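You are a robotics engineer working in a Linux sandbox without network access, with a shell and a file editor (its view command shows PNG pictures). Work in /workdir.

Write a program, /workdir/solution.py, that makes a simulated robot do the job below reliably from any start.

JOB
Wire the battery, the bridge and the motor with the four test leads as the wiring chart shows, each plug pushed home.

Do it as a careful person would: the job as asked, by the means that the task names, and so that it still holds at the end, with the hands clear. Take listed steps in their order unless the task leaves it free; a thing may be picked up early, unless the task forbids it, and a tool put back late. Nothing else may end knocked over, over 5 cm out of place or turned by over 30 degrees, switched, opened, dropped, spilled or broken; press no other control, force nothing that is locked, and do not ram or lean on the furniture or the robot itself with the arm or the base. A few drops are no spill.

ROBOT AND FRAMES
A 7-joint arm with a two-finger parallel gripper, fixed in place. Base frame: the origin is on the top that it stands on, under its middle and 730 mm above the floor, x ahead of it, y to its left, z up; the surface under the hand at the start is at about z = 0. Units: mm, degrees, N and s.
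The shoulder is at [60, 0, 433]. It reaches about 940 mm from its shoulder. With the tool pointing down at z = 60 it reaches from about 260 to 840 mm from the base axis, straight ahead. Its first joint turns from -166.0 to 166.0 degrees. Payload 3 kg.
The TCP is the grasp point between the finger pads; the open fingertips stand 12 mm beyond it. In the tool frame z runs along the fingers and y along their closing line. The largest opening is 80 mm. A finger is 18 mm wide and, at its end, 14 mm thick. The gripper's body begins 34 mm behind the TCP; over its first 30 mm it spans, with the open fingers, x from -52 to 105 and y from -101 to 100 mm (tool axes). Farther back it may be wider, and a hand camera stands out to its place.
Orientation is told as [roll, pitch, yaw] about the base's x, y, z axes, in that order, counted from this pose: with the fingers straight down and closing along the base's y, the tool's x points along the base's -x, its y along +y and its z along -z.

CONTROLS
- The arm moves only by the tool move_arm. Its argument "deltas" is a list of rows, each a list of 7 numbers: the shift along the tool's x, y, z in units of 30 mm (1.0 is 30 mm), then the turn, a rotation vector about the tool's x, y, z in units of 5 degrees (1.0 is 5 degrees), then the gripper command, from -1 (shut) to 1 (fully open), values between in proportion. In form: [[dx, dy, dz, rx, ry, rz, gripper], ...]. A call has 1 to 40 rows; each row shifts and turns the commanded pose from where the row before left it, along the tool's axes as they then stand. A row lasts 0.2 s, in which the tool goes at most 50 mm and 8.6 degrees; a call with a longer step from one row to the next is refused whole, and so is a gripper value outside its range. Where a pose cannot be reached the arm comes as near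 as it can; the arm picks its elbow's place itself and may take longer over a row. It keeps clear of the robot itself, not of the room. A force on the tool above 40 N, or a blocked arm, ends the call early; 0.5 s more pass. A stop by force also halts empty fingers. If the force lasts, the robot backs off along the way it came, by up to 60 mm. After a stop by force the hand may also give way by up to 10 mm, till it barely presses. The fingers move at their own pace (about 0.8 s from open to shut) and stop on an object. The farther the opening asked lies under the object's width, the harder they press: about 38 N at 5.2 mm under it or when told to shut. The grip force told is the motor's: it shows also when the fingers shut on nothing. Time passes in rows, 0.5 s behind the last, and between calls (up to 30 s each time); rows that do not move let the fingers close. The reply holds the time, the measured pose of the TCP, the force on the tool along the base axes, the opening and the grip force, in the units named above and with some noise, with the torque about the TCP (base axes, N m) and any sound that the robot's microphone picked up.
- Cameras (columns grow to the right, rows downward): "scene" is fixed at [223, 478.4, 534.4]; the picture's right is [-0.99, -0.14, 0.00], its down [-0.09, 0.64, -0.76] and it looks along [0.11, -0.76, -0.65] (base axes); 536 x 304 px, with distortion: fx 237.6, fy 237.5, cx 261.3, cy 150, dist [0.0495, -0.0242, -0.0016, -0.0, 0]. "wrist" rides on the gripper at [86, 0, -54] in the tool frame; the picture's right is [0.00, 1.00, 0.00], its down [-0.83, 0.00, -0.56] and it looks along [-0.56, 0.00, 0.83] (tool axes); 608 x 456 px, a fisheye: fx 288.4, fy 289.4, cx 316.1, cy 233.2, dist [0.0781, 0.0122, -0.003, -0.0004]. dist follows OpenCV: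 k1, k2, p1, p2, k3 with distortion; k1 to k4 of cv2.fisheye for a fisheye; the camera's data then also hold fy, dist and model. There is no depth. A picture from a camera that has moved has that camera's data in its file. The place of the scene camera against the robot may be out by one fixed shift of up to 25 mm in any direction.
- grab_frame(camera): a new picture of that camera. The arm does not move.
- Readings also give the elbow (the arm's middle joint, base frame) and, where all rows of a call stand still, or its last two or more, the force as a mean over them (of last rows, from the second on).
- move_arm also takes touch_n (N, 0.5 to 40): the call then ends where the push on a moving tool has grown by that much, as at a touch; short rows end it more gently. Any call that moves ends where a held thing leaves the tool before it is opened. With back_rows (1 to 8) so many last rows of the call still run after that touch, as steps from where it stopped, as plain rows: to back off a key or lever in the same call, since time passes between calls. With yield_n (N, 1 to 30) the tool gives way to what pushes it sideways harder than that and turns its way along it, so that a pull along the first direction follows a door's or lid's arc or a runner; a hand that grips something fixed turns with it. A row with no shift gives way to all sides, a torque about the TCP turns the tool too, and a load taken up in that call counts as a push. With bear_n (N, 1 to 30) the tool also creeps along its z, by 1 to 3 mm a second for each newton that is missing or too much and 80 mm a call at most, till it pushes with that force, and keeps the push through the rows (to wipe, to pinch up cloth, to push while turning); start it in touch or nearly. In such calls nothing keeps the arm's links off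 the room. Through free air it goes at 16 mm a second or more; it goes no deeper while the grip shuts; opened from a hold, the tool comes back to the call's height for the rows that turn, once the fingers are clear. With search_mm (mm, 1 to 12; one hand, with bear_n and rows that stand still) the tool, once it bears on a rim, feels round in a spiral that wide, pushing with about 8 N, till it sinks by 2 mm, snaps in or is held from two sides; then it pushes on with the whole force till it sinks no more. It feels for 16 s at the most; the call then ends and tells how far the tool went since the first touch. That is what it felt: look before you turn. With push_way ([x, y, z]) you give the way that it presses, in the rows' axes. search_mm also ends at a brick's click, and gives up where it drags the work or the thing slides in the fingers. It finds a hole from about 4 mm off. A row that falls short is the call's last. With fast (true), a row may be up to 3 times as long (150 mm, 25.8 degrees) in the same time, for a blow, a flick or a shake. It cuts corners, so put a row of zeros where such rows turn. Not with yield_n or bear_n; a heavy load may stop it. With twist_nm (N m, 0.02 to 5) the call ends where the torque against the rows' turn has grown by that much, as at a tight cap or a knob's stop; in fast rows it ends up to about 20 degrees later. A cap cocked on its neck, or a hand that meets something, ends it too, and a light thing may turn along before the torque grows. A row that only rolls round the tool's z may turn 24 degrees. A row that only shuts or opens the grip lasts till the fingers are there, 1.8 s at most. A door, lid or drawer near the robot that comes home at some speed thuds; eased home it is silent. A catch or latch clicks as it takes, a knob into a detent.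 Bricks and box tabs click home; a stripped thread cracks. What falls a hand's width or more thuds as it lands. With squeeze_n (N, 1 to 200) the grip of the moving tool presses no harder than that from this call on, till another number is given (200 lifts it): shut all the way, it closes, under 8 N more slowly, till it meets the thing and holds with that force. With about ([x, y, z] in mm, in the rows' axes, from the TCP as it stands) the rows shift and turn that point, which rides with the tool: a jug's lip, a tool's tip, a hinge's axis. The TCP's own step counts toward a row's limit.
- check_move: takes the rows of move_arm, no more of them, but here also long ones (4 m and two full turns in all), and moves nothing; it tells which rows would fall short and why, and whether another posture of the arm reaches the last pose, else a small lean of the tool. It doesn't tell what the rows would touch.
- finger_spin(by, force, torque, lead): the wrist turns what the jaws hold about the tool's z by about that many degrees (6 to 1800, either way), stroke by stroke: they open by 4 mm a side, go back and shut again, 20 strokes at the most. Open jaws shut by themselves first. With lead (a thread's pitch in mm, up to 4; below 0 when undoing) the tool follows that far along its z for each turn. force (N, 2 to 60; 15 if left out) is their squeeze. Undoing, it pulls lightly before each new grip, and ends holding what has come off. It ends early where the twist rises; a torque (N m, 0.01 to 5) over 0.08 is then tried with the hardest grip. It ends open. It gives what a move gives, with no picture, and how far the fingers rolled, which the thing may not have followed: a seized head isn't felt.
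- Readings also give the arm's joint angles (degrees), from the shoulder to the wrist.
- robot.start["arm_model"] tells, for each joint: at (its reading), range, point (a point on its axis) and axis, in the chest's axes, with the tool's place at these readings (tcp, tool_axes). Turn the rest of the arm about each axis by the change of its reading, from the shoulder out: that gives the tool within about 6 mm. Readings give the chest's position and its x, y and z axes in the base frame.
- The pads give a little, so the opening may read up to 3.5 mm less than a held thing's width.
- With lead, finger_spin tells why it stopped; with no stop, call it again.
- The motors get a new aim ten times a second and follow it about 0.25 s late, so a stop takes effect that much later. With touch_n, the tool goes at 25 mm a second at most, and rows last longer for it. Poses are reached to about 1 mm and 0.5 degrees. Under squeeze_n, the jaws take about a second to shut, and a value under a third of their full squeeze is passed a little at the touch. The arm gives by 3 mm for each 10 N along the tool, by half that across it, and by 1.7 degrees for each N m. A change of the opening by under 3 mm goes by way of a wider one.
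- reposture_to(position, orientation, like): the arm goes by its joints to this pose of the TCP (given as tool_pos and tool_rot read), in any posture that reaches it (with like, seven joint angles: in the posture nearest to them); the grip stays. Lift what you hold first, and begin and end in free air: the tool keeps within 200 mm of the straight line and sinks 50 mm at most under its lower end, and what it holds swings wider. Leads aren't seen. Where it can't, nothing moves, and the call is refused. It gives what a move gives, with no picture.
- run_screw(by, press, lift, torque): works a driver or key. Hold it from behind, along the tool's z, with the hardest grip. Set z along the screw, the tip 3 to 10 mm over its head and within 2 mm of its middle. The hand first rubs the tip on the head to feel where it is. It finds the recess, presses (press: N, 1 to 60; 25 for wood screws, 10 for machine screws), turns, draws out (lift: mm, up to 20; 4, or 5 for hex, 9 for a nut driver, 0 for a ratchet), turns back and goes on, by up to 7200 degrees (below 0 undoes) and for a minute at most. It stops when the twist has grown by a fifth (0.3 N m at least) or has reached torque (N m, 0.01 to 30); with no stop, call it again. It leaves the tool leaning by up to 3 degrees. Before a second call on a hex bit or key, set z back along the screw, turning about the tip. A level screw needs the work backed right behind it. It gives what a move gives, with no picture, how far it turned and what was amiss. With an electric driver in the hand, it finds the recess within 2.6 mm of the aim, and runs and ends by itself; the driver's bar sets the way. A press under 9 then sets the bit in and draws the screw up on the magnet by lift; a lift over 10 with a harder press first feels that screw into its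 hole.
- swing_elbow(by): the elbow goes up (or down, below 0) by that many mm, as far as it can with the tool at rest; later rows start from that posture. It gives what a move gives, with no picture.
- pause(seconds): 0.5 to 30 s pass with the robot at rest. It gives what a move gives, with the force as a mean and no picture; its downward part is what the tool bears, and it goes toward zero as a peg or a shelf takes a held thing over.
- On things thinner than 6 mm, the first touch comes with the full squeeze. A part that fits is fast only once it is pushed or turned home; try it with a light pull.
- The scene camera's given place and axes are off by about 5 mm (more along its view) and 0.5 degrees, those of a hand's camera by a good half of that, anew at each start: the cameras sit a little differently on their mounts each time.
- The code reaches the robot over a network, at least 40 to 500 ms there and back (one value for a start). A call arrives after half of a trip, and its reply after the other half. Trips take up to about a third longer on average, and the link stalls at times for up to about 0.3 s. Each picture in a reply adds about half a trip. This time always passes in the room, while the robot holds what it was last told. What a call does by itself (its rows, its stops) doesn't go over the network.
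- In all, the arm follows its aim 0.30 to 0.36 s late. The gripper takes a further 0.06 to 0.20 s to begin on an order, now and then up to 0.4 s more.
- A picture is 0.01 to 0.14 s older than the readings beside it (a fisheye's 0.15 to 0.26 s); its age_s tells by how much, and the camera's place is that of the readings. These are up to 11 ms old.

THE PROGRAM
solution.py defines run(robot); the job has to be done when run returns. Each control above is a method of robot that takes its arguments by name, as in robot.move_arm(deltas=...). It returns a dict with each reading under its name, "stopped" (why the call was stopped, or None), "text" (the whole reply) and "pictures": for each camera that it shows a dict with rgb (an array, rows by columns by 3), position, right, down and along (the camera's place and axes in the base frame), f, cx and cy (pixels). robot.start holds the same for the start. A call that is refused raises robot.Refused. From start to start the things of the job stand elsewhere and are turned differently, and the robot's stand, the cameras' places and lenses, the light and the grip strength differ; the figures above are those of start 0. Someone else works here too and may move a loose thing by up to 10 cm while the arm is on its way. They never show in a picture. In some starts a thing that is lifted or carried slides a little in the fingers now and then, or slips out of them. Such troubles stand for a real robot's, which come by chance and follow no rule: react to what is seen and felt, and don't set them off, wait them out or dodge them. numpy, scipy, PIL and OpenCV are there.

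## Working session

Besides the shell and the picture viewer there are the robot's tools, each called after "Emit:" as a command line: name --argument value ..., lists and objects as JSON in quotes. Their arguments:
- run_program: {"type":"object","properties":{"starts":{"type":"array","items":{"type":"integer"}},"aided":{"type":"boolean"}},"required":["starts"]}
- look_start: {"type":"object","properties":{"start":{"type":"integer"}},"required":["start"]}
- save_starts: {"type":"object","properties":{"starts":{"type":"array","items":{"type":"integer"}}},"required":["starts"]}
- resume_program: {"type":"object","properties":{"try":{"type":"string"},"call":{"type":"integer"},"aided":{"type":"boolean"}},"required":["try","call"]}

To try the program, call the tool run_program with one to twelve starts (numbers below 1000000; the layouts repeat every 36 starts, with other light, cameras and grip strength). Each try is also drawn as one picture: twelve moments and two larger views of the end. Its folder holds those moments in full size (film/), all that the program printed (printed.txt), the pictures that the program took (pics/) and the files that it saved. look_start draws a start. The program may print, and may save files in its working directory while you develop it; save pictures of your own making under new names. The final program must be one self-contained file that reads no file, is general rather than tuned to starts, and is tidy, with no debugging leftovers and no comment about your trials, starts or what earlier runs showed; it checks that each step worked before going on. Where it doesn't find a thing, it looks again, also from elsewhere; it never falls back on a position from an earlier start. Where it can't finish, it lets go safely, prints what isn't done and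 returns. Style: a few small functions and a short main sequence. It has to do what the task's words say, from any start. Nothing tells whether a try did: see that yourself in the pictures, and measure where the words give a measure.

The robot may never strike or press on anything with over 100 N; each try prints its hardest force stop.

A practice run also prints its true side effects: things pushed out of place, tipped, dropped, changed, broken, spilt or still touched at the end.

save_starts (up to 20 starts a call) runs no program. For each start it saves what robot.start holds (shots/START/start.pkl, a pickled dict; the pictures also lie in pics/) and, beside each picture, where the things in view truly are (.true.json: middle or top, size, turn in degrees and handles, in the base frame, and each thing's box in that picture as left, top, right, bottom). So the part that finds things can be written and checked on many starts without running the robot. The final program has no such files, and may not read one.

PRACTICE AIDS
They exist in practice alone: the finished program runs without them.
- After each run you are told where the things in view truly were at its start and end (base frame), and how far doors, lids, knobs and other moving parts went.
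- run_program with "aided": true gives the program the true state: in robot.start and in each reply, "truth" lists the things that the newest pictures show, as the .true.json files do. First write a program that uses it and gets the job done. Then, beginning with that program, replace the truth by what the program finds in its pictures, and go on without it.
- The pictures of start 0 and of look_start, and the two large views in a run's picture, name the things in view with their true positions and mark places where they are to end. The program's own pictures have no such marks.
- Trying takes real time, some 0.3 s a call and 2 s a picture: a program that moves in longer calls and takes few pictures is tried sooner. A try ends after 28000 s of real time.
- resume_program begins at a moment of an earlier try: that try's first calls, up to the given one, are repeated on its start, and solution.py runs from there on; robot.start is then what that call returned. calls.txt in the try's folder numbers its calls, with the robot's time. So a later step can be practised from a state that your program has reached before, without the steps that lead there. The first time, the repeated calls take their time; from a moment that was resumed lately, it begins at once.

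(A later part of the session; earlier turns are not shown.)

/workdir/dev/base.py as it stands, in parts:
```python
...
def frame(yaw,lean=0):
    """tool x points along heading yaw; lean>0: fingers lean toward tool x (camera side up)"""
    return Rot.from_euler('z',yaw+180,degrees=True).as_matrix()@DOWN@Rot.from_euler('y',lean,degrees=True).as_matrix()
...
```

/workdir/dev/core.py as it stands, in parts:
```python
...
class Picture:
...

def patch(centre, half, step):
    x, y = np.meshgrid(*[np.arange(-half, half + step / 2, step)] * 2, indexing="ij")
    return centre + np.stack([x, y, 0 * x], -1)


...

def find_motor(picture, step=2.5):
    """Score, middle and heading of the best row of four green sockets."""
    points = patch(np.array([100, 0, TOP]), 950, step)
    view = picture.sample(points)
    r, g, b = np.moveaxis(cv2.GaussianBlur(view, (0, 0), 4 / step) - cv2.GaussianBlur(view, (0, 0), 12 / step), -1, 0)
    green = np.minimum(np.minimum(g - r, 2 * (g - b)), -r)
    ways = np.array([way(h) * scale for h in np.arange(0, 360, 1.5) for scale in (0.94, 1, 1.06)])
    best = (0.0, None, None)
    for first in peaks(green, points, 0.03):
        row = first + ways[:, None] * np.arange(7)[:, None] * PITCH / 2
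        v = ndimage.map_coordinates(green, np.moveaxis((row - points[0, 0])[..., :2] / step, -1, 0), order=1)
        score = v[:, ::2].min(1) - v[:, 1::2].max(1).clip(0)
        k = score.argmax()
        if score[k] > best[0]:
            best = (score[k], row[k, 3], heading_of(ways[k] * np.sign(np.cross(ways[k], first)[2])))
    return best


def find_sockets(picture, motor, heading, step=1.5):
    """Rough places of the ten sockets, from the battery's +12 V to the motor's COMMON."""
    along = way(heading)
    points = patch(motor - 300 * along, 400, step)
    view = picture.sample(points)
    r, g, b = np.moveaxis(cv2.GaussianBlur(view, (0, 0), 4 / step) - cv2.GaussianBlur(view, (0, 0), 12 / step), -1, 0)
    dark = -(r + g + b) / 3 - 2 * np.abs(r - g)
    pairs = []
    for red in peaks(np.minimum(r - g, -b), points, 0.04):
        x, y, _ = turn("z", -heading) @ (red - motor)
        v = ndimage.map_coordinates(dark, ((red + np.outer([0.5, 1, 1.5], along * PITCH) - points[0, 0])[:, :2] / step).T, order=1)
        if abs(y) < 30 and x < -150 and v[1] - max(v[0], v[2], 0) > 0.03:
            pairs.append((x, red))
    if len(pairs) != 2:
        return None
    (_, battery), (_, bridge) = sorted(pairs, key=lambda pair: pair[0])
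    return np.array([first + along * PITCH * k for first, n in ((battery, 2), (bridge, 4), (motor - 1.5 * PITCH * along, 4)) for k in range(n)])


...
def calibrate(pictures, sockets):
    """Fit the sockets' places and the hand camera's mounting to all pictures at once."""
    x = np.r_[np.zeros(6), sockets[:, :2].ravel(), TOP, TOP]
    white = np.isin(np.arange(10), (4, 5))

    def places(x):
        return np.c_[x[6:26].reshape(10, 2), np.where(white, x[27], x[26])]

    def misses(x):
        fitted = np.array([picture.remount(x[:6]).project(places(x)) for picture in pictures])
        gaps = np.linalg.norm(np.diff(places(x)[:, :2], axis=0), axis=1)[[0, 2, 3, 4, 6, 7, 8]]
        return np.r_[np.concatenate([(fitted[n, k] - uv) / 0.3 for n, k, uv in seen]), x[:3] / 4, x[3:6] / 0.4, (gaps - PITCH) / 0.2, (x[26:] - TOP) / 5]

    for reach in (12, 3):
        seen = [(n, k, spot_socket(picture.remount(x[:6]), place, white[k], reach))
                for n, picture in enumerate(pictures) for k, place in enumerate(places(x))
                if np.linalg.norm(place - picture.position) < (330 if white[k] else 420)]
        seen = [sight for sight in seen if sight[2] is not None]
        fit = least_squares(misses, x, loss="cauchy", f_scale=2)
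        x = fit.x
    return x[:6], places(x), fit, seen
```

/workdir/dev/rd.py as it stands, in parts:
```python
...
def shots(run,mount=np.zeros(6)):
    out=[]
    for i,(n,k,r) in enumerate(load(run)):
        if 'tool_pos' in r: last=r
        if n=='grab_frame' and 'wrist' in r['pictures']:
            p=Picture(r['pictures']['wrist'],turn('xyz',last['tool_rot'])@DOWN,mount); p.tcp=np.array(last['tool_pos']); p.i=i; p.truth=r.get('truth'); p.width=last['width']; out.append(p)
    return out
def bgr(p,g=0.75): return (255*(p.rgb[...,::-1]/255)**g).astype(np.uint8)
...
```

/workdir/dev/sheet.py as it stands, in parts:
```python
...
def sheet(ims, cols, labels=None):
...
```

```bash
cd /workdir; cat dev/wrap.py dev/rd.py dev/e2.py dev/sheet.py
```

```text
import pickle as _pk, time as _tm
class _Rec:
    def __init__(s, r): s.r=r; s.start=r.start; s.Refused=r.Refused; s.log=[('start',{},r.start)]; s.f=open('trace.txt','w'); s.t=_tm.time()
    def say(s,*a): print(*a,file=s.f,flush=True)
    def __getattr__(s,n):
        def call(**k):
            try: r=getattr(s.r,n)(**k)
            except s.Refused as e:
                s.say(n,'REFUSED',e); raise
            s.log.append((n,k,r))
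            o={a:b for a,b in k.items() if a not in('deltas','position','orientation','like')}
            if 'tool_pos' in r: s.say(f"{len(s.log)-1} {r['clock']} {n[:4]}{len(k.get('deltas',[])) or ''} {o or ''} {r['tool_pos']} {r['tool_rot']} F{r['wrist_force']} w{r['width']}/{r['gripper_force']:.0f} q{np.round(r['joint angles']).astype(int).tolist()} {(r['stopped'] or '')[:70]}".replace(', ',','), {a:b for a,b in r.items() if a not in s.start and 'joints allow' not in a and 'stops so' not in a} or '')
            else: s.say(len(s.log)-1,n,o or '',r['text'][:150])
            return r
        return call
_run=run
def run(robot):
    global say
    r=_Rec(robot); say=r.say
    try: _run(r)
    finally:
        r.say('real',_tm.time()-r.t)
        _pk.dump(r.log,open('log.pkl','wb'))
import pickle, numpy as np, cv2
from core import *
from sheet import sheet
def load(run): return pickle.load(open(f'/workdir/runs/{run}/log.pkl','rb'))
def shots(run,mount=np.zeros(6)):
    out=[]
    for i,(n,k,r) in enumerate(load(run)):
        if 'tool_pos' in r: last=r
        if n=='grab_frame' and 'wrist' in r['pictures']:
            p=Picture(r['pictures']['wrist'],turn('xyz',last['tool_rot'])@DOWN,mount); p.tcp=np.array(last['tool_pos']); p.i=i; p.truth=r.get('truth'); p.width=last['width']; out.append(p)
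    return out
def bgr(p,g=0.75): return (255*(p.rgb[...,::-1]/255)**g).astype(np.uint8)
def show(L,g=0.75): return (255*((np.exp(L[...,::-1])-12).clip(0,255)/255)**g).astype(np.uint8)

def settle(hand,p,R,tol=0.4,n=4):
    for i in range(n):
        if np.linalg.norm(hand.p-p)<tol: break
        hand.move((p,R))
def grip(hand,w,**k):
    hand.opening=w; hand.read(hand.robot.move_arm(deltas=[[0,0,0,0,0,0,w/40-1]]*2,**k))
def run(robot):
    hand=Hand(robot)
    sc,m,h=max((find_motor(Picture(d)) for d in robot.start['pictures'].values()),key=lambda f:f[0])
    T=lambda x,y,z: m*[1,1,0]+turn('z',h)@[x,y,z]
    hand.move((hand.p*[1,1,0]+380*UP,hand.R),(T(-240,-150,380),hand.R),step=40)
    P=[]
    for x,y,hd,lean,d in [(-240,-60,-90,15,350),(-300,-40,0,0,260),(-240,0,-90,-20,230),(-240,-100,-90,34,230),(-180,-40,-180,0,260)]:
        R=facing(h+hd,lean); p=T(x,y,TOP)-R@(LENS+SIGHT*d)
        hand.reposture(p,R); P.append(hand.look())
    sc,m,h=find_motor(P[0]); hand.mount,S,_,_=calibrate(P,find_sockets(P[0],m,h)); say(hand.mount,S)
    def scene(): robot.grab_frame(camera='scene')
    for colour,k,psi in (('red',2,-70),('red',0,-55),('black',3,-70),('black',1,-55)):
        R=facing(h-90,15); hand.reposture(T(-280,-120,280),R)
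        tr=[t for t in robot.grab_frame(camera='wrist')['truth'] if t['name']==colour+' test plug']; say(tr)
        t=min(tr,key=lambda t:(t['centre'][2]>20,-t['centre'][1])); hd=t['yaw']+90
        c=np.array(t['centre'])*[1,1,0]-5*way(hd); R=facing(hd)
        hand.opening=30
        hand.reposture(c+120*UP,R); hand.move((c+40*UP,R)); hand.look(); hand.move((c+18*UP,R)); hand.move((c+13.5*UP,R)); grip(hand,0); hand.look()
        st=S[k]*[1,1,0]+170*way(h+psi); R=facing(h+psi)
        hand.move((c+60*UP,hand.R),(st+60*UP,R),(st+20*UP,R)); hand.move((st+13.5*UP,R)); hand.look(); scene()
        grip(hand,17); R=facing(h+psi,45); st=st-2*way(h+psi)
        hand.move((st+18*UP,facing(h+psi,10)),(st+18*UP,R)); settle(hand,st+16*UP,R); hand.look(); z=hand.p[2]; grip(hand,0); hand.look(); scene()
        tip=R.T@(34*way(h+psi)+(6-z)*UP)
        R2=facing(h+psi,-45); over=S[k]-R2@tip
        hand.move((st+100*UP,R),((st+100*UP)*.5+(over+40*UP)*.5,facing(h+psi,0)),(over+40*UP,R2)); hand.look(); scene()
        settle(hand,over+4*UP,R2); hand.look()
        for i in range(7):
            hand.move((hand.p*[0,0,1]+over*[1,1,0]-3*UP,R2),step=1.5,touch_n=15)
            if hand.reply['wrist_force'][2]>15: break
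        hand.look(); scene()
        grip(hand,22); hand.move((hand.p-R2[:,2]*50,R2)); hand.look(); hand.move((hand.p+120*UP,R2)); scene()
    R=facing(h-90,15); hand.reposture(T(-280,-120,280),R); hand.look()
import cv2, numpy as np, sys
def sheet(ims, cols, labels=None):
    h=max(i.shape[0] for i in ims); w=max(i.shape[1] for i in ims)
    rows=(len(ims)+cols-1)//cols
    out=np.zeros((rows*h,cols*w,3),np.uint8)
    for k,i in enumerate(ims):
        if i.ndim==2: i=cv2.cvtColor(i,cv2.COLOR_GRAY2BGR)
        out[k//cols*h:k//cols*h+i.shape[0],k%cols*w:k%cols*w+i.shape[1]]=i
        if labels is not None: cv2.putText(out,str(labels[k]),(k%cols*w+4,k//cols*h+18),0,0.6,(0,255,0),2)
    return out
```

View /workdir/start0/pics/000_scene.png

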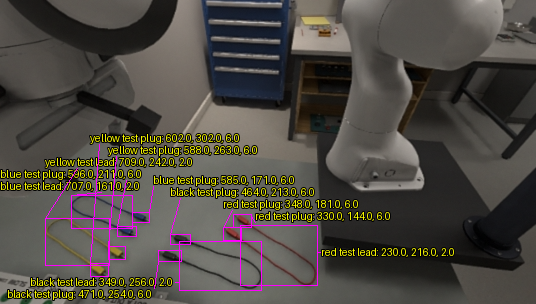

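```bash
cd /workdir; ls runs/008_start6 runs/008_start6/film runs/008_start6/pics | head -100; cat shots/0/pics/*scene*.true.json | head -80; cat runs/008_start6/trace.txt | cut -c1-220 | head -60
```

```text
runs/008_start6:
calls.txt
film
film.png
log.pkl
pics
printed.txt
solution.py
trace.txt

runs/008_start6/film:
00_0s.png
01_24s.png
02_42s.png
03_54s.png
04_66s.png
05_88s.png
06_102s.png
07_122s.png
08_144s.png
09_168s.png
10_200s.png
11_224s.png

runs/008_start6/pics:
000_scene.json
000_scene.png
000_wrist.json
000_wrist.png
004_wrist.json
004_wrist.png
006_wrist.json
006_wrist.png
009_wrist.json
009_wrist.png
011_wrist.json
011_wrist.png
014_wrist.json
014_wrist.png
017_wrist.json
017_wrist.png
020_wrist.json
020_wrist.png
025_wrist.json
025_wrist.png
029_wrist.json
029_wrist.png
030_scene.json
030_scene.png
038_wrist.json
038_wrist.png
041_wrist.json
041_wrist.png
042_scene.json
042_scene.png
045_wrist.json
045_wrist.png
046_scene.json
046_scene.png
050_wrist.json
050_wrist.png
054_wrist.json
054_wrist.png
055_scene.json
055_scene.png
058_wrist.json
058_wrist.png
061_scene.json
061_scene.png
063_wrist.json
063_wrist.png
067_wrist.json
067_wrist.png
072_wrist.json
072_wrist.png
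075_wrist.json
075_wrist.png
076_scene.json
076_scene.png
082_wrist.json
082_wrist.png
084_wrist.json
084_wrist.png
085_scene.json
085_scene.png
087_wrist.json
087_wrist.png
089_scene.json
089_scene.png
094_wrist.json
094_wrist.png
103_wrist.json
103_wrist.png
104_scene.json
104_scene.png
107_wrist.json
107_wrist.png
109_scene.json
109_scene.png
111_wrist.json
{"time_s": 0.0, "things": [{"name": "red test lead", "centre": [230.0, 216.0, 2.0], "corners": [[307.0, 155.0, 6.0], [326.0, 192.0, 6.0], [169.0, 269.0, 2.0], [153.0, 237.0, 2.0]], "top_z": 6.0, "box": [240, 225, 317, 285]}, {"name": "red test plug", "centre": [330.0, 144.0, 6.0], "size": [12.0, 12.0, 54.0], "yaw": -116.0, "tilt": 90, "foot_top_z": [0.0, 12.0], "box": [233, 214, 251, 227]}, {"name": "red test plug", "centre": [348.0, 181.0, 6.0], "size": [12.0, 12.0, 54.0], "yaw": -116.0, "tilt": 90, "foot_top_z": [0.0, 12.0], "box": [223, 227, 241, 240]}, {"name": "black test lead", "centre": [349.0, 256.0, 2.0], "corners": [[439.0, 217.0, 6.0], [447.0, 259.0, 6.0], [276.0, 290.0, 2.0], [268.0, 260.0, 2.0]], "top_z": 6.0, "box": [179, 241, 261, 290]}, {"name": "black test plug", "centre": [464.0, 213.0, 6.0], "size": [12.0, 12.0, 54.0], "yaw": -101.0, "tilt": 90, "foot_top_z": [0.0, 12.0], "box": [170, 234, 190, 244]}, {"name": "black test plug", "centre": [471.0, 254.0, 6.0], "size": [12.0, 12.0, 54.0], "yaw": -101.0, "tilt": 90, "foot_top_z": [0.0, 12.0], "box": [158, 250, 181, 261]}, {"name": "blue test lead", "centre": [707.0, 161.0, 2.0], "corners": [[780.0, 128.0, 2.0], [787.0, 155.0, 2.0], [620.0, 205.0, 6.0], [609.0, 164.0, 6.0]], "top_z": 6.0, "box": [71, 195, 132, 228]}, {"name": "blue test plug", "centre": [585.0, 171.0, 6.0], "size": [12.0, 12.0, 54.0], "yaw": 76.0, "tilt": 90, "foot_top_z": [0.0, 12.0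], "box": [132, 212, 149, 222]}, {"name": "blue test plug", "centre": [596.0, 211.0, 6.0], "size": [12.0, 12.0, 54.0], "yaw": 76.0, "tilt": 90, "foot_top_z": [0.0, 12.0], "box": [117, 226, 136, 236]}, {"name": "yellow test lead", "centre": [709.0, 242.0, 2.0], "corners": [[780.0, 200.0, 2.0], [791.0, 231.0, 2.0], [625.0, 294.0, 6.0], [612.0, 254.0, 6.0]], "top_z": 6.0, "box": [45, 218, 109, 265]}, {"name": "yellow test plug", "centre": [588.0, 263.0, 6.0], "size": [12.0, 12.0, 54.0], "yaw": 71.0, "tilt": 90, "foot_top_z": [0.0, 12.0], "box": [108, 246, 125, 259]}, {"name": "yellow test plug", "centre": [602.0, 302.0, 6.0], "size": [12.0, 12.0, 54.0], "yaw": 71.0, "tilt": 90, "foot_top_z": [0.0, 12.0], "box": [90, 263, 108, 276]}, {"name": "wiring chart", "centre": [443.0, 562.0, 133.0], "size": [420.0, 193.0, 265.0], "yaw": 0.0, "tilt": 0, "foot_top_z": [0.0, 265.0]}]}1 3.0 move8  [435.3,231.6,380.1] [0.1,0.1,0.0] F[0.2,-0.2,0.9] w79.8/0 q[42,-15,-10,143,-3,52,34]  
2 5.8 repo  [436.9,275.6,297.2] [0.0,14.8,88.7] F[0.6,-0.1,-0.3] w79.8/0 q[47,3,-8,135,-14,53,-40]  
3 grab_frame {'camera': 'wrist'} taken
4 9.3 repo  [438.7,340.5,201.6] [-0.2,-0.1,178.5] F[0.2,-0.5,-0.8] w79.8/0 q[39,17,3,136,-1,27,-136]  
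5 grab_frame {'camera': 'wrist'} taken
6 12.2 repo  [436.9,293.4,153.9] [0.2,-20.0,88.3] F[-1.3,-0.5,0.4] w79.8/0 q[33,21,8,140,67,13,-113]  
7 grab_frame {'camera': 'wrist'} taken
8 15.7 repo  [438.2,321.3,177.1] [-0.2,34.1,88.6] F[-0.2,-0.6,0.1] w79.8/0 q[48,29,-1,118,-24,62,-24]  
9 grab_frame {'camera': 'wrist'} taken
10 18.6 repo  [438.5,340.4,202.1] [0.1,-0.1,-1.7] F[-0.2,0.0,-1.1] w79.8/0 q[41,17,1,136,0,27,44]  
11 grab_frame {'camera': 'wrist'} taken
[ 0.25160094  1.65737323  2.46141363  0.05301687 -0.0579788  -0.1335389 ] [[221.65226142 383.13958135  40.74842597]
 [263.69149408 383.15886588  40.74842597]
 [389.93204921 383.05931743  40.74842597]
 [431.86110727 383.04611534  40.74842597]
 [473.73072626 383.14787058  41.13003962]
 [515.62646566 383.13575175  41.13003962]
 [629.32676427 383.08419878  40.74842597]
 [671.27164264 383.06763631  40.74842597]
 [713.21929631 383.14224642  40.74842597]
 [755.18064029 383.22112718  40.74842597]]
12 24.0 repo  [414.1,273.5,279.6] [0.1,14.8,88.4] F[0.4,-0.3,0.1] w79.8/0 q[34,2,7,139,-15,50,-37]  
13 grab_frame {'camera': 'wrist'} taken
[{'name': 'red test plug', 'centre': [357.0, 159.0, 6.0], 'size': [12.0, 12.0, 54.0], 'yaw': -117.0, 'tilt': 90, 'foot_top_z': [0.0, 12.0]}, {'name': 'red test plug', 'centre': [376.0, 197.0, 6.0], 'size': [12.0, 12.0, 5
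14 26.6 repo  [371.8,199.2,119.9] [0.2,0.2,153.3] F[0.7,0.1,-0.4] w79.8/0 q[15,20,9,156,-37,6,-93]  
15 28.2 move4  [371.1,200.3,39.3] [-0.1,-0.3,152.7] F[-0.5,-0.4,0.1] w29.9/0 q[32,37,-8,148,-43,-7,-84]  
16 grab_frame {'camera': 'wrist'} taken
17 29.7 move1  [372.6,198.1,18.2] [-0.1,0.1,153.1] F[-0.2,-0.2,0.3] w29.9/0 q[35,42,-10,146,-42,-10,-84]  
18 30.7 move1  [371.0,199.9,13.4] [-0.1,0.1,153.2] F[-1.0,0.8,0.5] w29.9/0 q[36,43,-11,146,-42,-11,-84]  
19 32.1 move2  [371.1,199.9,13.3] [-0.1,0.1,152.7] F[0.0,0.0,0.8] w11.4/35 q[36,43,-11,146,-42,-11,-84]  {'mean force': [0.14, 0.01, 0.03]}
20 grab_frame {'camera': 'wrist'} taken
21 35.6 move12  [441.9,222.8,19.6] [0.0,-0.1,109.1] F[-0.4,-0.4,2.5] w11.4/35 q[25,43,0,137,-23,0,-60]  
22 36.6 move1  [443.4,222.7,15.5] [-0.3,-0.2,108.5] F[-3.6,0.8,6.9] w11.4/35 q[26,43,0,136,-23,0,-60]  
23 grab_frame {'camera': 'wrist'} taken
24 grab_frame {'camera': 'scene'} taken
25 39.7 move2  [443.1,222.6,16.6] [-0.4,-0.2,108.5] F[-1.7,0.7,1.0] w17.1/0 q[26,43,0,137,-23,0,-60]  {'mean force': [-0.49, 0.08, 0.83]}
26 42.1 move8  [445.8,222.2,15.8] [1.0,45.3,108.7] F[0.6,-0.3,0.1] w17.2/0 q[72,54,-27,122,-26,36,-34]  
27 43.1 move1  [442.4,222.9,15.6] [-0.3,45.0,108.2] F[0.2,-0.5,0.1] w17.1/0 q[73,54,-28,124,-26,35,-32]  
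28 44.1 move1  [443.0,224.2,16.8] [-0.3,44.9,108.2] F[0.6,0.3,0.8] w17.1/0 q[73,54,-28,124,-26,35,-32]  
29 45.1 move1  [443.9,224.0,15.5] [0.2,45.3,109.1] F[0.0,-0.1,-0.9] w17.1/0 q[73,54,-28,123,-27,36,-33]  
30 46.2 move1  [443.5,223.6,16.3] [0.7,44.9,108.9] F[0.0,0.4,0.3] w17.1/0 q[73,54,-27,123,-26,36,-33]  
31 grab_frame {'camera': 'wrist'} taken
32 47.8 move2  [443.5,223.4,16.4] [0.1,44.6,108.6] F[0.1,0.5,0.8] w10.7/35 q[73,54,-28,124,-26,35,-33]  {'mean force': [0.18, 0.15, 0.18]}
33 grab_frame {'camera': 'wrist'} taken
34 grab_frame {'camera': 'scene'} taken
35 53.4 move20  [393.2,374.2,114.5] [0.3,-44.9,108.3] F[0.0,0.3,0.2] w10.7/35 q[-24,60,54,140,3,0,-99]  
36 grab_frame {'camera': 'wrist'} taken
37 grab_frame {'camera': 'scene'} taken
38 55.1 move2  [392.1,374.2,81.4] [-0.4,-45.4,108.5] F[-1.0,0.5,8.9] w10.7/34 q[-22,65,51,137,1,-2,-101]  
39 56.1 move1  [393.2,373.7,78.9] [0.2,-45.1,108.3] F[0.0,2.2,9.0] w10.7/36 q[-22,65,50,137,1,-1,-101]  
40 57.1 move1  [393.2,373.6,78.5] [0.2,-44.8,108.5] F[-0.9,0.3,9.8] w10.7/35 q[-22,65,50,137,1,-1,-101]  
41 grab_frame {'camera': 'wrist'} taken
42 58.8 move3 {'touch_n': 15} [393.4,373.2,76.0] [0.0,-45.2,108.8] F[-1.3,0.7,11.1] w10.7/35 q[-22,66,50,137,1,-1,-101]  {'heard': 'snap'}
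43 60.2 move3 {'touch_n': 15} [393.8,373.1,75.9] [-0.5,-45.1,108.8] F[-5.4,0.0,21.8] w10.7/34 q[-22,66,50,137,1,-2,-101]  
44 grab_frame {'camera': 'wrist'} taken
45 grab_frame {'camera': 'scene'} taken
46 62.5 move2  [393.8,373.0,75.9] [-0.5,-45.0,108.9] F[0.0,0.2,0.4] w21.8/0 q[-22,66,50,137,1,-2,-101]  {'mean force': [-0.14, -0.15, 0.6]}
47 63.7 move2  [405.7,339.6,104.9] [0.0,-44.6,108.0] F[0.5,-0.3,-0.3] w21.8/0 q[-29,60,53,141,0,2,-100]  
48 grab_frame {'camera': 'wrist'} taken
49 65.8 move5  [404.8,339.2,224.4] [0.4,-44.9,108.1] F[-0.6,-0.4,-0.5] w21.8/0 q[-44,47,71,148,3,12,-91]  
```

```bash
cd /workdir/dev; python -c "
from rd import *
P=shots('008_start6')
print([(p.i) for p in P])
ims=[bgr(p) for p in P[:12]]
cv2.imwrite('a.png',cv2.resize(sheet(ims,3,[p.i for p in P[:12]]),None,fx=0.85,fy=0.85,interpolation=cv2.INTER_AREA))
"
```

```text
[3, 5, 7, 9, 11, 13, 16, 20, 23, 31, 33, 36, 41, 44, 48, 52, 55, 59, 62, 68, 70, 73, 79, 86, 90, 94, 97, 101, 104, 112, 114, 117, 122, 130, 134, 138, 141, 145, 148, 156, 158, 161, 167, 175, 179, 183]
```

View /workdir/dev/a.png

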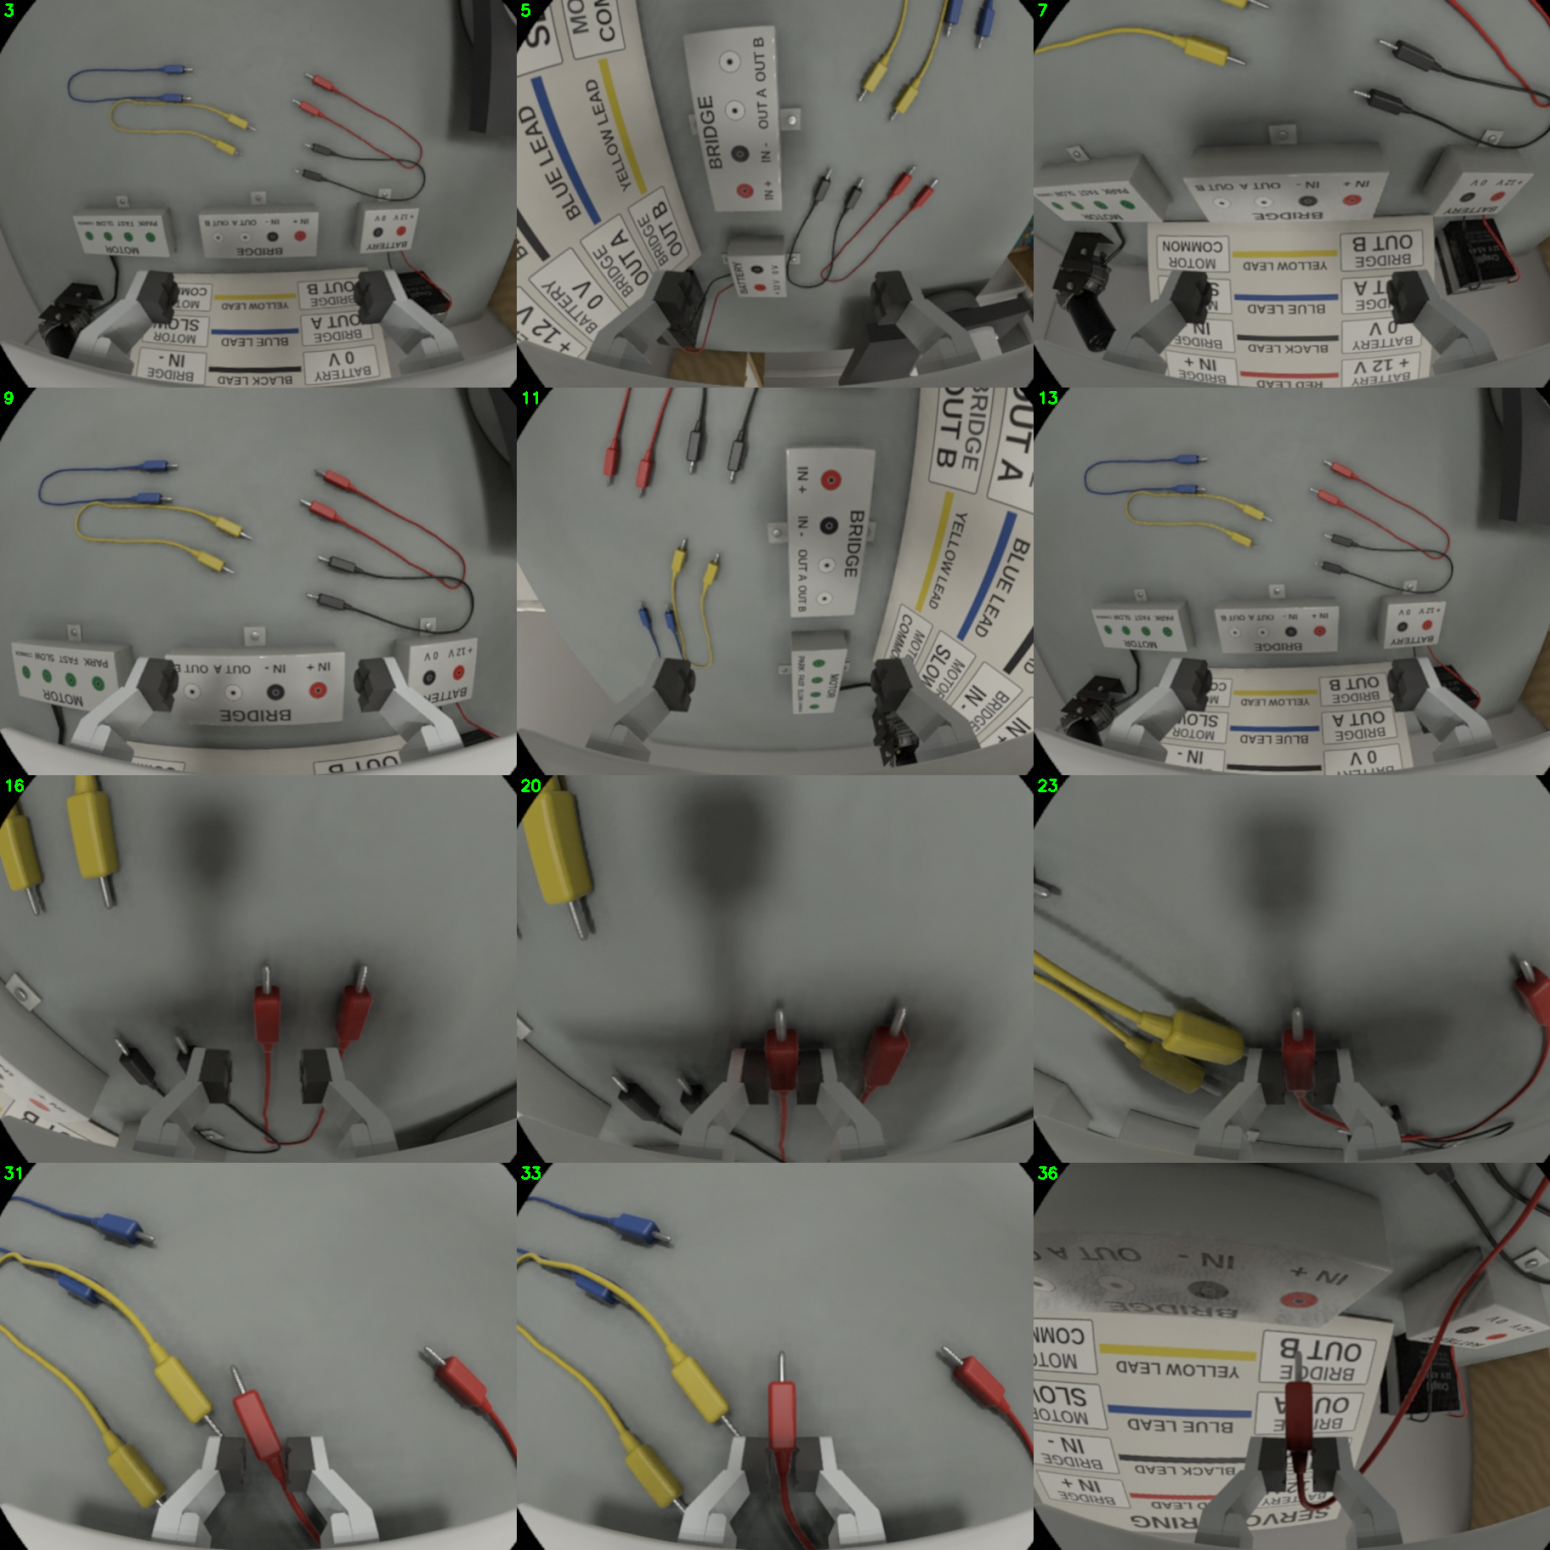

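```bash
mkdir -p /workdir/src; cd /workdir/src
cat > 1_base.py <<'EOF'
"""Wire the battery, the bridge and the motor with the four test leads.

The hand camera finds the row of sockets and is calibrated on it. From then on poses are in the bench's frame:
x runs along the row from the battery's +12 V, y points to the chart. A lying plug is gripped with the hand
leaning 45 degrees one way; with the hand leaning 45 degrees the other way its pin points down.
"""
from collections import namedtuple
from itertools import product

import cv2
import numpy as np
from scipy import ndimage
from scipy.optimize import least_squares
from scipy.spatial.transform import Rotation as Rot

SOCKETS = ["+12 V", "0 V", "IN+", "IN-", "OUT A", "OUT B", "PARK", "FAST", "SLOW", "COMMON"]
# The chart's connections, in an order in which no finished lead spans a socket that is still to be filled.
WIRING = {"OUT B": "yellow", "SLOW": "blue", "OUT A": "blue", "COMMON": "yellow",
          "IN+": "red", "0 V": "black", "IN-": "black", "+12 V": "red"}
COLOURS = ["red", "black", "blue", "yellow"]
PITCH, TOP, LEAD_REACH = 42.0, 40.0, 260.0
UP, DOWN = np.array([0.0, 0.0, 1.0]), np.diag([-1.0, 1.0, -1.0])
LENS, SIGHT = np.array([86.0, 0.0, -54.0]), np.array([-0.56, 0.0, 0.83])

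Plug = namedtuple("Plug", "colour centre axis score")


class Trouble(Exception):
    """A step did not work."""


def turn(axes, angles):
    return Rot.from_euler(axes, angles, degrees=True).as_matrix()


def facing(heading, lean=0.0):
    """Tool axes: the camera's side points along heading, and a positive lean raises it."""
    return turn("z", heading + 180) @ DOWN @ turn("y", lean)


def way(heading):
    return np.array([np.cos(np.radians(heading)), np.sin(np.radians(heading)), 0.0])


def heading_of(v):
    return np.degrees(np.arctan2(v[1], v[0]))


def gap(a, b):
    return np.linalg.norm(a - b, axis=-1)


def hand_blocks(opening):
    """Points on the fingers, the palm, the cameras and the wrist, block by block, in the tool's axes."""
    y = opening / 2
    fingers = [(-9, 9, s * (y + inner), s * (y + outer), z0, z1) for s in (-1, 1)
               for inner, outer, z0, z1 in ((0, 14, -4, 12), (0, 22, -16, -4), (5, 34, -34, -16))]
    blocks = []
    for block in fingers + [(-24, 24, -101, 101, -100, -34), (-52, -30, -17, 17, -79, -44), (75, 105, -14, 14, -75, -49),
                            (-48, 48, -48, 48, -200, -100), (-110, 110, -110, 110, -330, -200)]:
        ends = np.reshape(block, (3, 2))
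        grid = np.stack(np.meshgrid(*[np.linspace(a, b, 2 + int(abs(b - a) / (8 - ends[2, 1] / 8))) for a, b in ends]), -1)
        blocks.append(grid[(grid[..., None] == ends).any((-1, -2))])
    return blocks


class Arm:
    """The arm's kinematics, in the base frame."""

    def __init__(self, start):
        model, chest = start["arm_model"], np.array(start["chest axes"]).T
        self.zero, (self.low, self.high) = np.array(model["at"]), np.array(model["range"]).T
        self.points = np.array(model["point"]) @ chest.T + start["chest position"]
        self.axes = np.array(model["axis"]) @ chest.T
        self.tcp = chest @ model["tcp"] + start["chest position"]
        self.tool = chest @ np.array(model["tool_axes"]).T

    def forward(self, q):
        R, t, points, axes = np.eye(3)[None], np.zeros((1, 3)), [], []
        for j in range(7):
            points.append(np.broadcast_to(R @ self.points[j] + t, (len(q), 3)))
            R = R @ Rot.from_rotvec(np.outer(q[:, j] - self.zero[j], self.axes[j]), degrees=True).as_matrix()
            axes.append(R @ self.axes[j])
            t = points[j] - R @ self.points[j]
        return R @ self.tcp + t, R @ self.tool, np.stack(points, 1), np.stack(axes, 1)

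    def solve(self, p, R, q):
        for _ in range(20):
            tcp, tool, points, axes = self.forward(q)
            miss = np.c_[(p - tcp) / 300, Rot.from_matrix(R @ tool.transpose(0, 2, 1)).as_rotvec()]
            J = np.concatenate([np.cross(axes, tcp[:, None] - points) / 300, axes], 2)
            dq = (J @ np.linalg.solve(J.transpose(0, 2, 1) @ J + 1e-3 * np.eye(6), miss[..., None]))[..., 0]
            dq /= np.maximum(1, np.abs(dq).max(1, keepdims=True) / 0.5)
            q = np.clip(q + np.degrees(dq), self.low + 2, self.high - 2)
        return q, np.linalg.norm(miss, axis=1) < 0.003

    def posture(self, p, R):
        """The most relaxed joint angles for a pose, and their strain."""
        bearing = heading_of(p - self.points[0])
        seeds = [[bearing - q3, 30, q3, 120, q5, 30, q7] for q3, q5, q7 in product((-40, -20, 0, 20, 40), (-70, 0, 70), (-160, -50, 60))]
        q, good = self.solve(p, R, np.array(seeds))
        tight = np.clip(1 - np.minimum(q - self.low, self.high - q) / 30, 0, 1)
        strain = (q[:, 2] / 45) ** 2 + (q[:, 4] / 120) ** 2 + 3 * (tight ** 2).sum(1) + 50 * (q[:, 1] < -40)
        strain[~good] = np.inf
        return q[strain.argmin()], strain.min()

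    def route(self, q0, q1, splits=3):
        """Joint angles on the way to q1 that keep the tool near the straight line."""
        q = np.linspace(q0, q1, 9)
        tcp, tool, _, _ = self.forward(q)
        line = np.linspace(tcp[0], tcp[-1], 9)
        if splits == 0 or (gap(tcp, line).max() < 35 and np.abs(q1 - q0)[:6].max() < 70):
            return [q1]
        middle = self.solve(line[4], tool[4], q[4:5])[0][0]
        return self.route(q0, middle, splits - 1) + self.route(middle, q1, splits - 1)


class Hand:
    """The gripper and its camera, with poses in a frame of choice."""

    def __init__(self, robot):
        self.robot, self.arm = robot, Arm(robot.start)
        self.origin, self.frame = np.zeros(3), np.eye(3)
        self.opening, self.mount, self.heard = 80.0, np.zeros(6), ""
        self.reframe(self.origin, 0, robot.start)

    def reframe(self, origin, heading, reply=None):
        self.origin, self.frame = origin * [1, 1, 0], turn("z", heading)
        self.read(reply or self.reply)
        self.aim = self.p, self.R

    def read(self, reply):
        self.reply, self.q, self.width = reply, np.array(reply["joint angles"]), reply["width"]
        self.p, self.R = (reply["tool_pos"] - self.origin) @ self.frame, self.frame.T @ turn("xyz", reply["tool_rot"]) @ DOWN
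        self.heard += reply.get("heard", "")
        return reply

    def posture(self, p, R):
        return self.arm.posture(self.frame @ p + self.origin, self.frame @ R)

    def send(self, rows, **options):
        """Run rows; tell whether they ran to their end."""
        stopped = self.read(self.robot.move_arm(deltas=np.array(rows).tolist(), **options))["stopped"]
        if stopped or gap(self.p, self.aim[0]) > 3:
            self.aim = self.p, self.R
            return False
        return True

    def move(self, p, R=None, step=15.0, **options):
        """Go in a straight line; tell whether the hand arrived."""
        p0, R0 = self.aim
        spin = Rot.from_matrix(np.eye(3) if R is None else R0.T @ R).as_rotvec(degrees=True)
        n = int(np.ceil(max(gap(p, p0) / step, np.linalg.norm(spin) / 6, 1)))
        poses = [(p0 + (p - p0) * k / n, R0 @ Rot.from_rotvec(spin * k / n, degrees=True).as_matrix()) for k in range(n + 1)]
        rows = [[*(axes.T @ (p - p0) / n / 30), *(spin / n / 5), self.opening / 40 - 1] for _, axes in poses[:-1]]
        for k in range(0, n, 40):
            self.aim = poses[min(k + 40, n)]
            if not self.send(rows[k:k + 40], **options):
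                return False
        return True

    def grip(self, opening):
        self.opening = opening
        self.send([[0, 0, 0, 0, 0, 0, opening / 40 - 1]] * 2)

    def travel(self, p, R):
        """Go through free air by the joints, into a relaxed posture."""
        q, strain = self.posture(p, R)
        if strain == np.inf:
            raise Trouble("a pose is out of reach")
        route = np.array(self.arm.route(self.q, q))
        tcps, tools, _, _ = self.arm.forward(route)
        tcps[-1], tools[-1] = self.frame @ p + self.origin, self.frame @ R
        for like, tcp, tool in zip(route, tcps, tools):
            angles = Rot.from_matrix(tool @ DOWN).as_euler("xyz", degrees=True)
            try:
                self.read(self.robot.reposture_to(position=tcp.tolist(), orientation=angles.tolist(), like=like.tolist()))
            except self.robot.Refused:
                continue
            if self.reply["stopped"]:
                break
        if gap(self.p, p) > 3:
            self.aim = self.p, self.R
            raise Trouble("the arm did not get to its place")
        self.aim = p, R

    def look(self):
        data = dict(self.robot.grab_frame(camera="wrist")["pictures"]["wrist"])
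        data["position"] = data["position"] - self.origin
        data.update({key: data[key] @ self.frame for key in ("position", "right", "down", "along")})
        return Picture(data, self.R, self.mount, self.p, self.width)

    def look_from(self, lens, heading, lean):
        R = facing(heading, lean)
        self.travel(lens - R @ LENS, R)
        return self.look()


class Picture:
    def __init__(self, data, tool=np.eye(3), mount=np.zeros(6), tcp=None, opening=None):
        self.data, self.tool, self.tcp, self.opening = data, tool, tcp, opening
        self.rgb = data["rgb"].astype(np.float32)
        self.remount(mount)

    def remount(self, mount):
        data = self.data
        self.position = data["position"] + self.tool @ mount[:3]
        self.axes = Rot.from_rotvec(mount[3:], degrees=True).as_matrix() @ np.array([data["right"], data["down"], data["along"]])
        return self

    def project(self, points):
        data, v = self.data, (points - self.position) @ self.axes.T
        k, r = data["dist"], np.hypot(v[..., 0], v[..., 1]) + 1e-9
        t = np.minimum(np.arctan2(r, v[..., 2]), 1.2)
        if data["model"] == "fisheye":
            bent = t * np.polyval([k[3], k[2], k[1], k[0], 1], t * t)
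        else:
            bent = np.tan(t) * np.polyval([k[1], k[0], 1], np.minimum(np.tan(t) ** 2, 2))
        return v[..., :2] * (bent / r)[..., None] * [data["f"], data["fy"]] + [data["cx"], data["cy"]]

    def lookup(self, image, points, outside=0.0):
        """An image's values at a 2-D array of points in space."""
        uv = self.project(points).astype(np.float32)
        return cv2.remap(image, uv[..., 0], uv[..., 1], cv2.INTER_LINEAR, borderValue=(outside,) * 4)

    def sample(self, points):
        return np.log(self.lookup(self.rgb, points) + 12)


EOF
python - <<'EOF'
src=open('/workdir/dev/core.py').read()
s=src[src.index('def patch('):]
s=s.replace("return x[:6], places(x), fit, seen","""if len(seen) < 20 or np.median(np.abs(fit.fun)) > 2:
        raise Trouble("the sockets were not seen clearly")
    return x[:6], places(x)""")
s=s.replace("""    if len(pairs) != 2:
        return None
""","""    if len(pairs) != 2:
        raise Trouble("the battery's and the bridge's sockets were not found")
""")
s+='''

def glimpse_motor(hand):
    """Find the motor's sockets in the start pictures, or else by looking around."""
    score, motor, heading = max((find_motor(Picture(data)) for data in hand.robot.start["pictures"].values()), key=lambda found: found[0])
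    hand.move(hand.p * [1, 1, 0] + 380 * UP, step=25)
    bearing = heading_of(hand.p)
    for swing in (0, -35, -70, 35, -105):
        if score > 0.1:
            break
        hand.travel(330 * way(bearing + swing) + 400 * UP, facing(bearing + swing + 180, -15))
        score, motor, heading = find_motor(hand.look())
    if score <= 0.1:
        raise Trouble("the motor's sockets were not found")
    return motor, heading


def find_bench(hand):
    """Measure the sockets, calibrate the hand camera on them and take the bench's frame."""
    hand.reframe(*glimpse_motor(hand))
    pictures = []
    for x, y, heading, lean, distance in ((-240, -60, -90, 15, 350), (-300, -40, 0, 0, 260), (-240, 0, -90, -20, 230),
                                          (-240, -100, -90, 34, 230), (-180, -40, 180, 0, 260)):
        pictures.append(hand.look_from([x, y, TOP] - facing(heading, lean) @ SIGHT * distance, heading, lean))
    _, motor, heading = find_motor(pictures[0], behind=-hand.origin @ hand.frame)
    hand.mount, sockets = calibrate(pictures, find_sockets(pictures[0], motor, heading))
    sockets = sockets @ hand.frame.T + hand.origin
    hand.reframe(sockets[0], heading_of(sockets[-1] - sockets[0]))
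    return Bench((sockets - hand.origin) @ hand.frame, -hand.origin @ hand.frame)


'''
s=s.replace('def find_motor(picture, step=2.5):','def find_motor(picture, behind=np.zeros(3), step=2.5):').replace('patch(np.array([100, 0, TOP]), 950, step)','patch(behind + TOP * UP, 1000, step)').replace('np.cross(ways[k], first)[2]','np.cross(ways[k], first - behind)[2]')
s=s.replace('behind','base')
open('/workdir/src/2_row.py','w').write(s)
EOF
python - <<'EOF'
import sys; sys.path.insert(0,'/workdir/dev')
from rd import *
# table-relative colour statistics on plug bodies
for run in ['008_start6']:
  for p in shots(run):
    if p.i not in (3,9,13,16,52,97): continue
    L=np.log(p.rgb+12); ref=np.median(L[20:250,100:500].reshape(-1,3),0)
    out=[]
    for t in p.truth:
        if 'plug' in t['name'] and t['centre'][2]<10:
            c=np.array(t['centre'],float); v=p.sample(patch(c,2,1)).mean((0,1))-ref
            out.append(t['name'][:3]+str(np.round(v,2)))
    print(p.i,np.exp(ref)-12,*out)
EOF
```

```text
3 [84.99998 87.00001 82.     ] red[ 0.31 -0.46 -0.47] red[ 0.33 -0.45 -0.46] bla[-0.61 -0.64 -0.61] bla[-0.73 -0.76 -0.73] blu[-0.55 -0.4   0.05] blu[-0.64 -0.47  0.02] yel[ 0.41  0.29 -0.37] yel[ 0.35  0.23 -0.49]
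9 [96.00001  99.00001  92.999985] red[ 0.25 -0.57 -0.58] red[ 0.29 -0.48 -0.47] bla[-0.42 -0.45 -0.43] bla[-0.56 -0.6  -0.57] blu[-0.73 -0.53 -0.03] blu[-0.71 -0.52 -0.01] yel[ 0.41  0.3  -0.25] yel[ 0.37  0.25 -0.41]
13 [89.99999  92.000015 86.000015] red[ 0.32 -0.41 -0.4 ] red[ 0.32 -0.42 -0.42] bla[-0.61 -0.64 -0.61] bla[-0.76 -0.79 -0.75] blu[-0.63 -0.46  0.03] blu[-0.69 -0.51  0.01] yel[ 0.38  0.27 -0.41] yel[ 0.36  0.24 -0.48]
16 [82.      84.99998 78.99999] red[-0.3  -1.27 -1.3 ] red[-0.22 -1.26 -1.31] bla[-0.1  -0.11 -0.1 ] bla[-1.59 -1.58 -1.57] blu[-2.06 -2.09 -2.03] blu[-2.06 -2.09 -2.03] yel[-0.01 -0.15 -1.02] yel[-0.25 -0.38 -1.2 ]
52 [ 98.000015 101.00001   94.99999 ] red[ 0.35 -0.31 -0.3 ] bla[-0.72 -0.76 -0.72] bla[-0.83 -0.87 -0.83] blu[-0.62 -0.46  0.02] blu[-0.24 -0.27 -0.3 ] yel[ 0.41  0.28 -0.47] yel[ 0.36  0.23 -0.55]
97 [80.999985 84.       78.99999 ] bla[-0.79 -0.84 -0.82] bla[-0.99 -1.04 -1.02] blu[-2.05 -2.08 -2.03] blu[-2.05 -2.08 -2.03] yel[-2.05 -2.08 -2.03] yel[-2.05 -2.08 -2.03]
```

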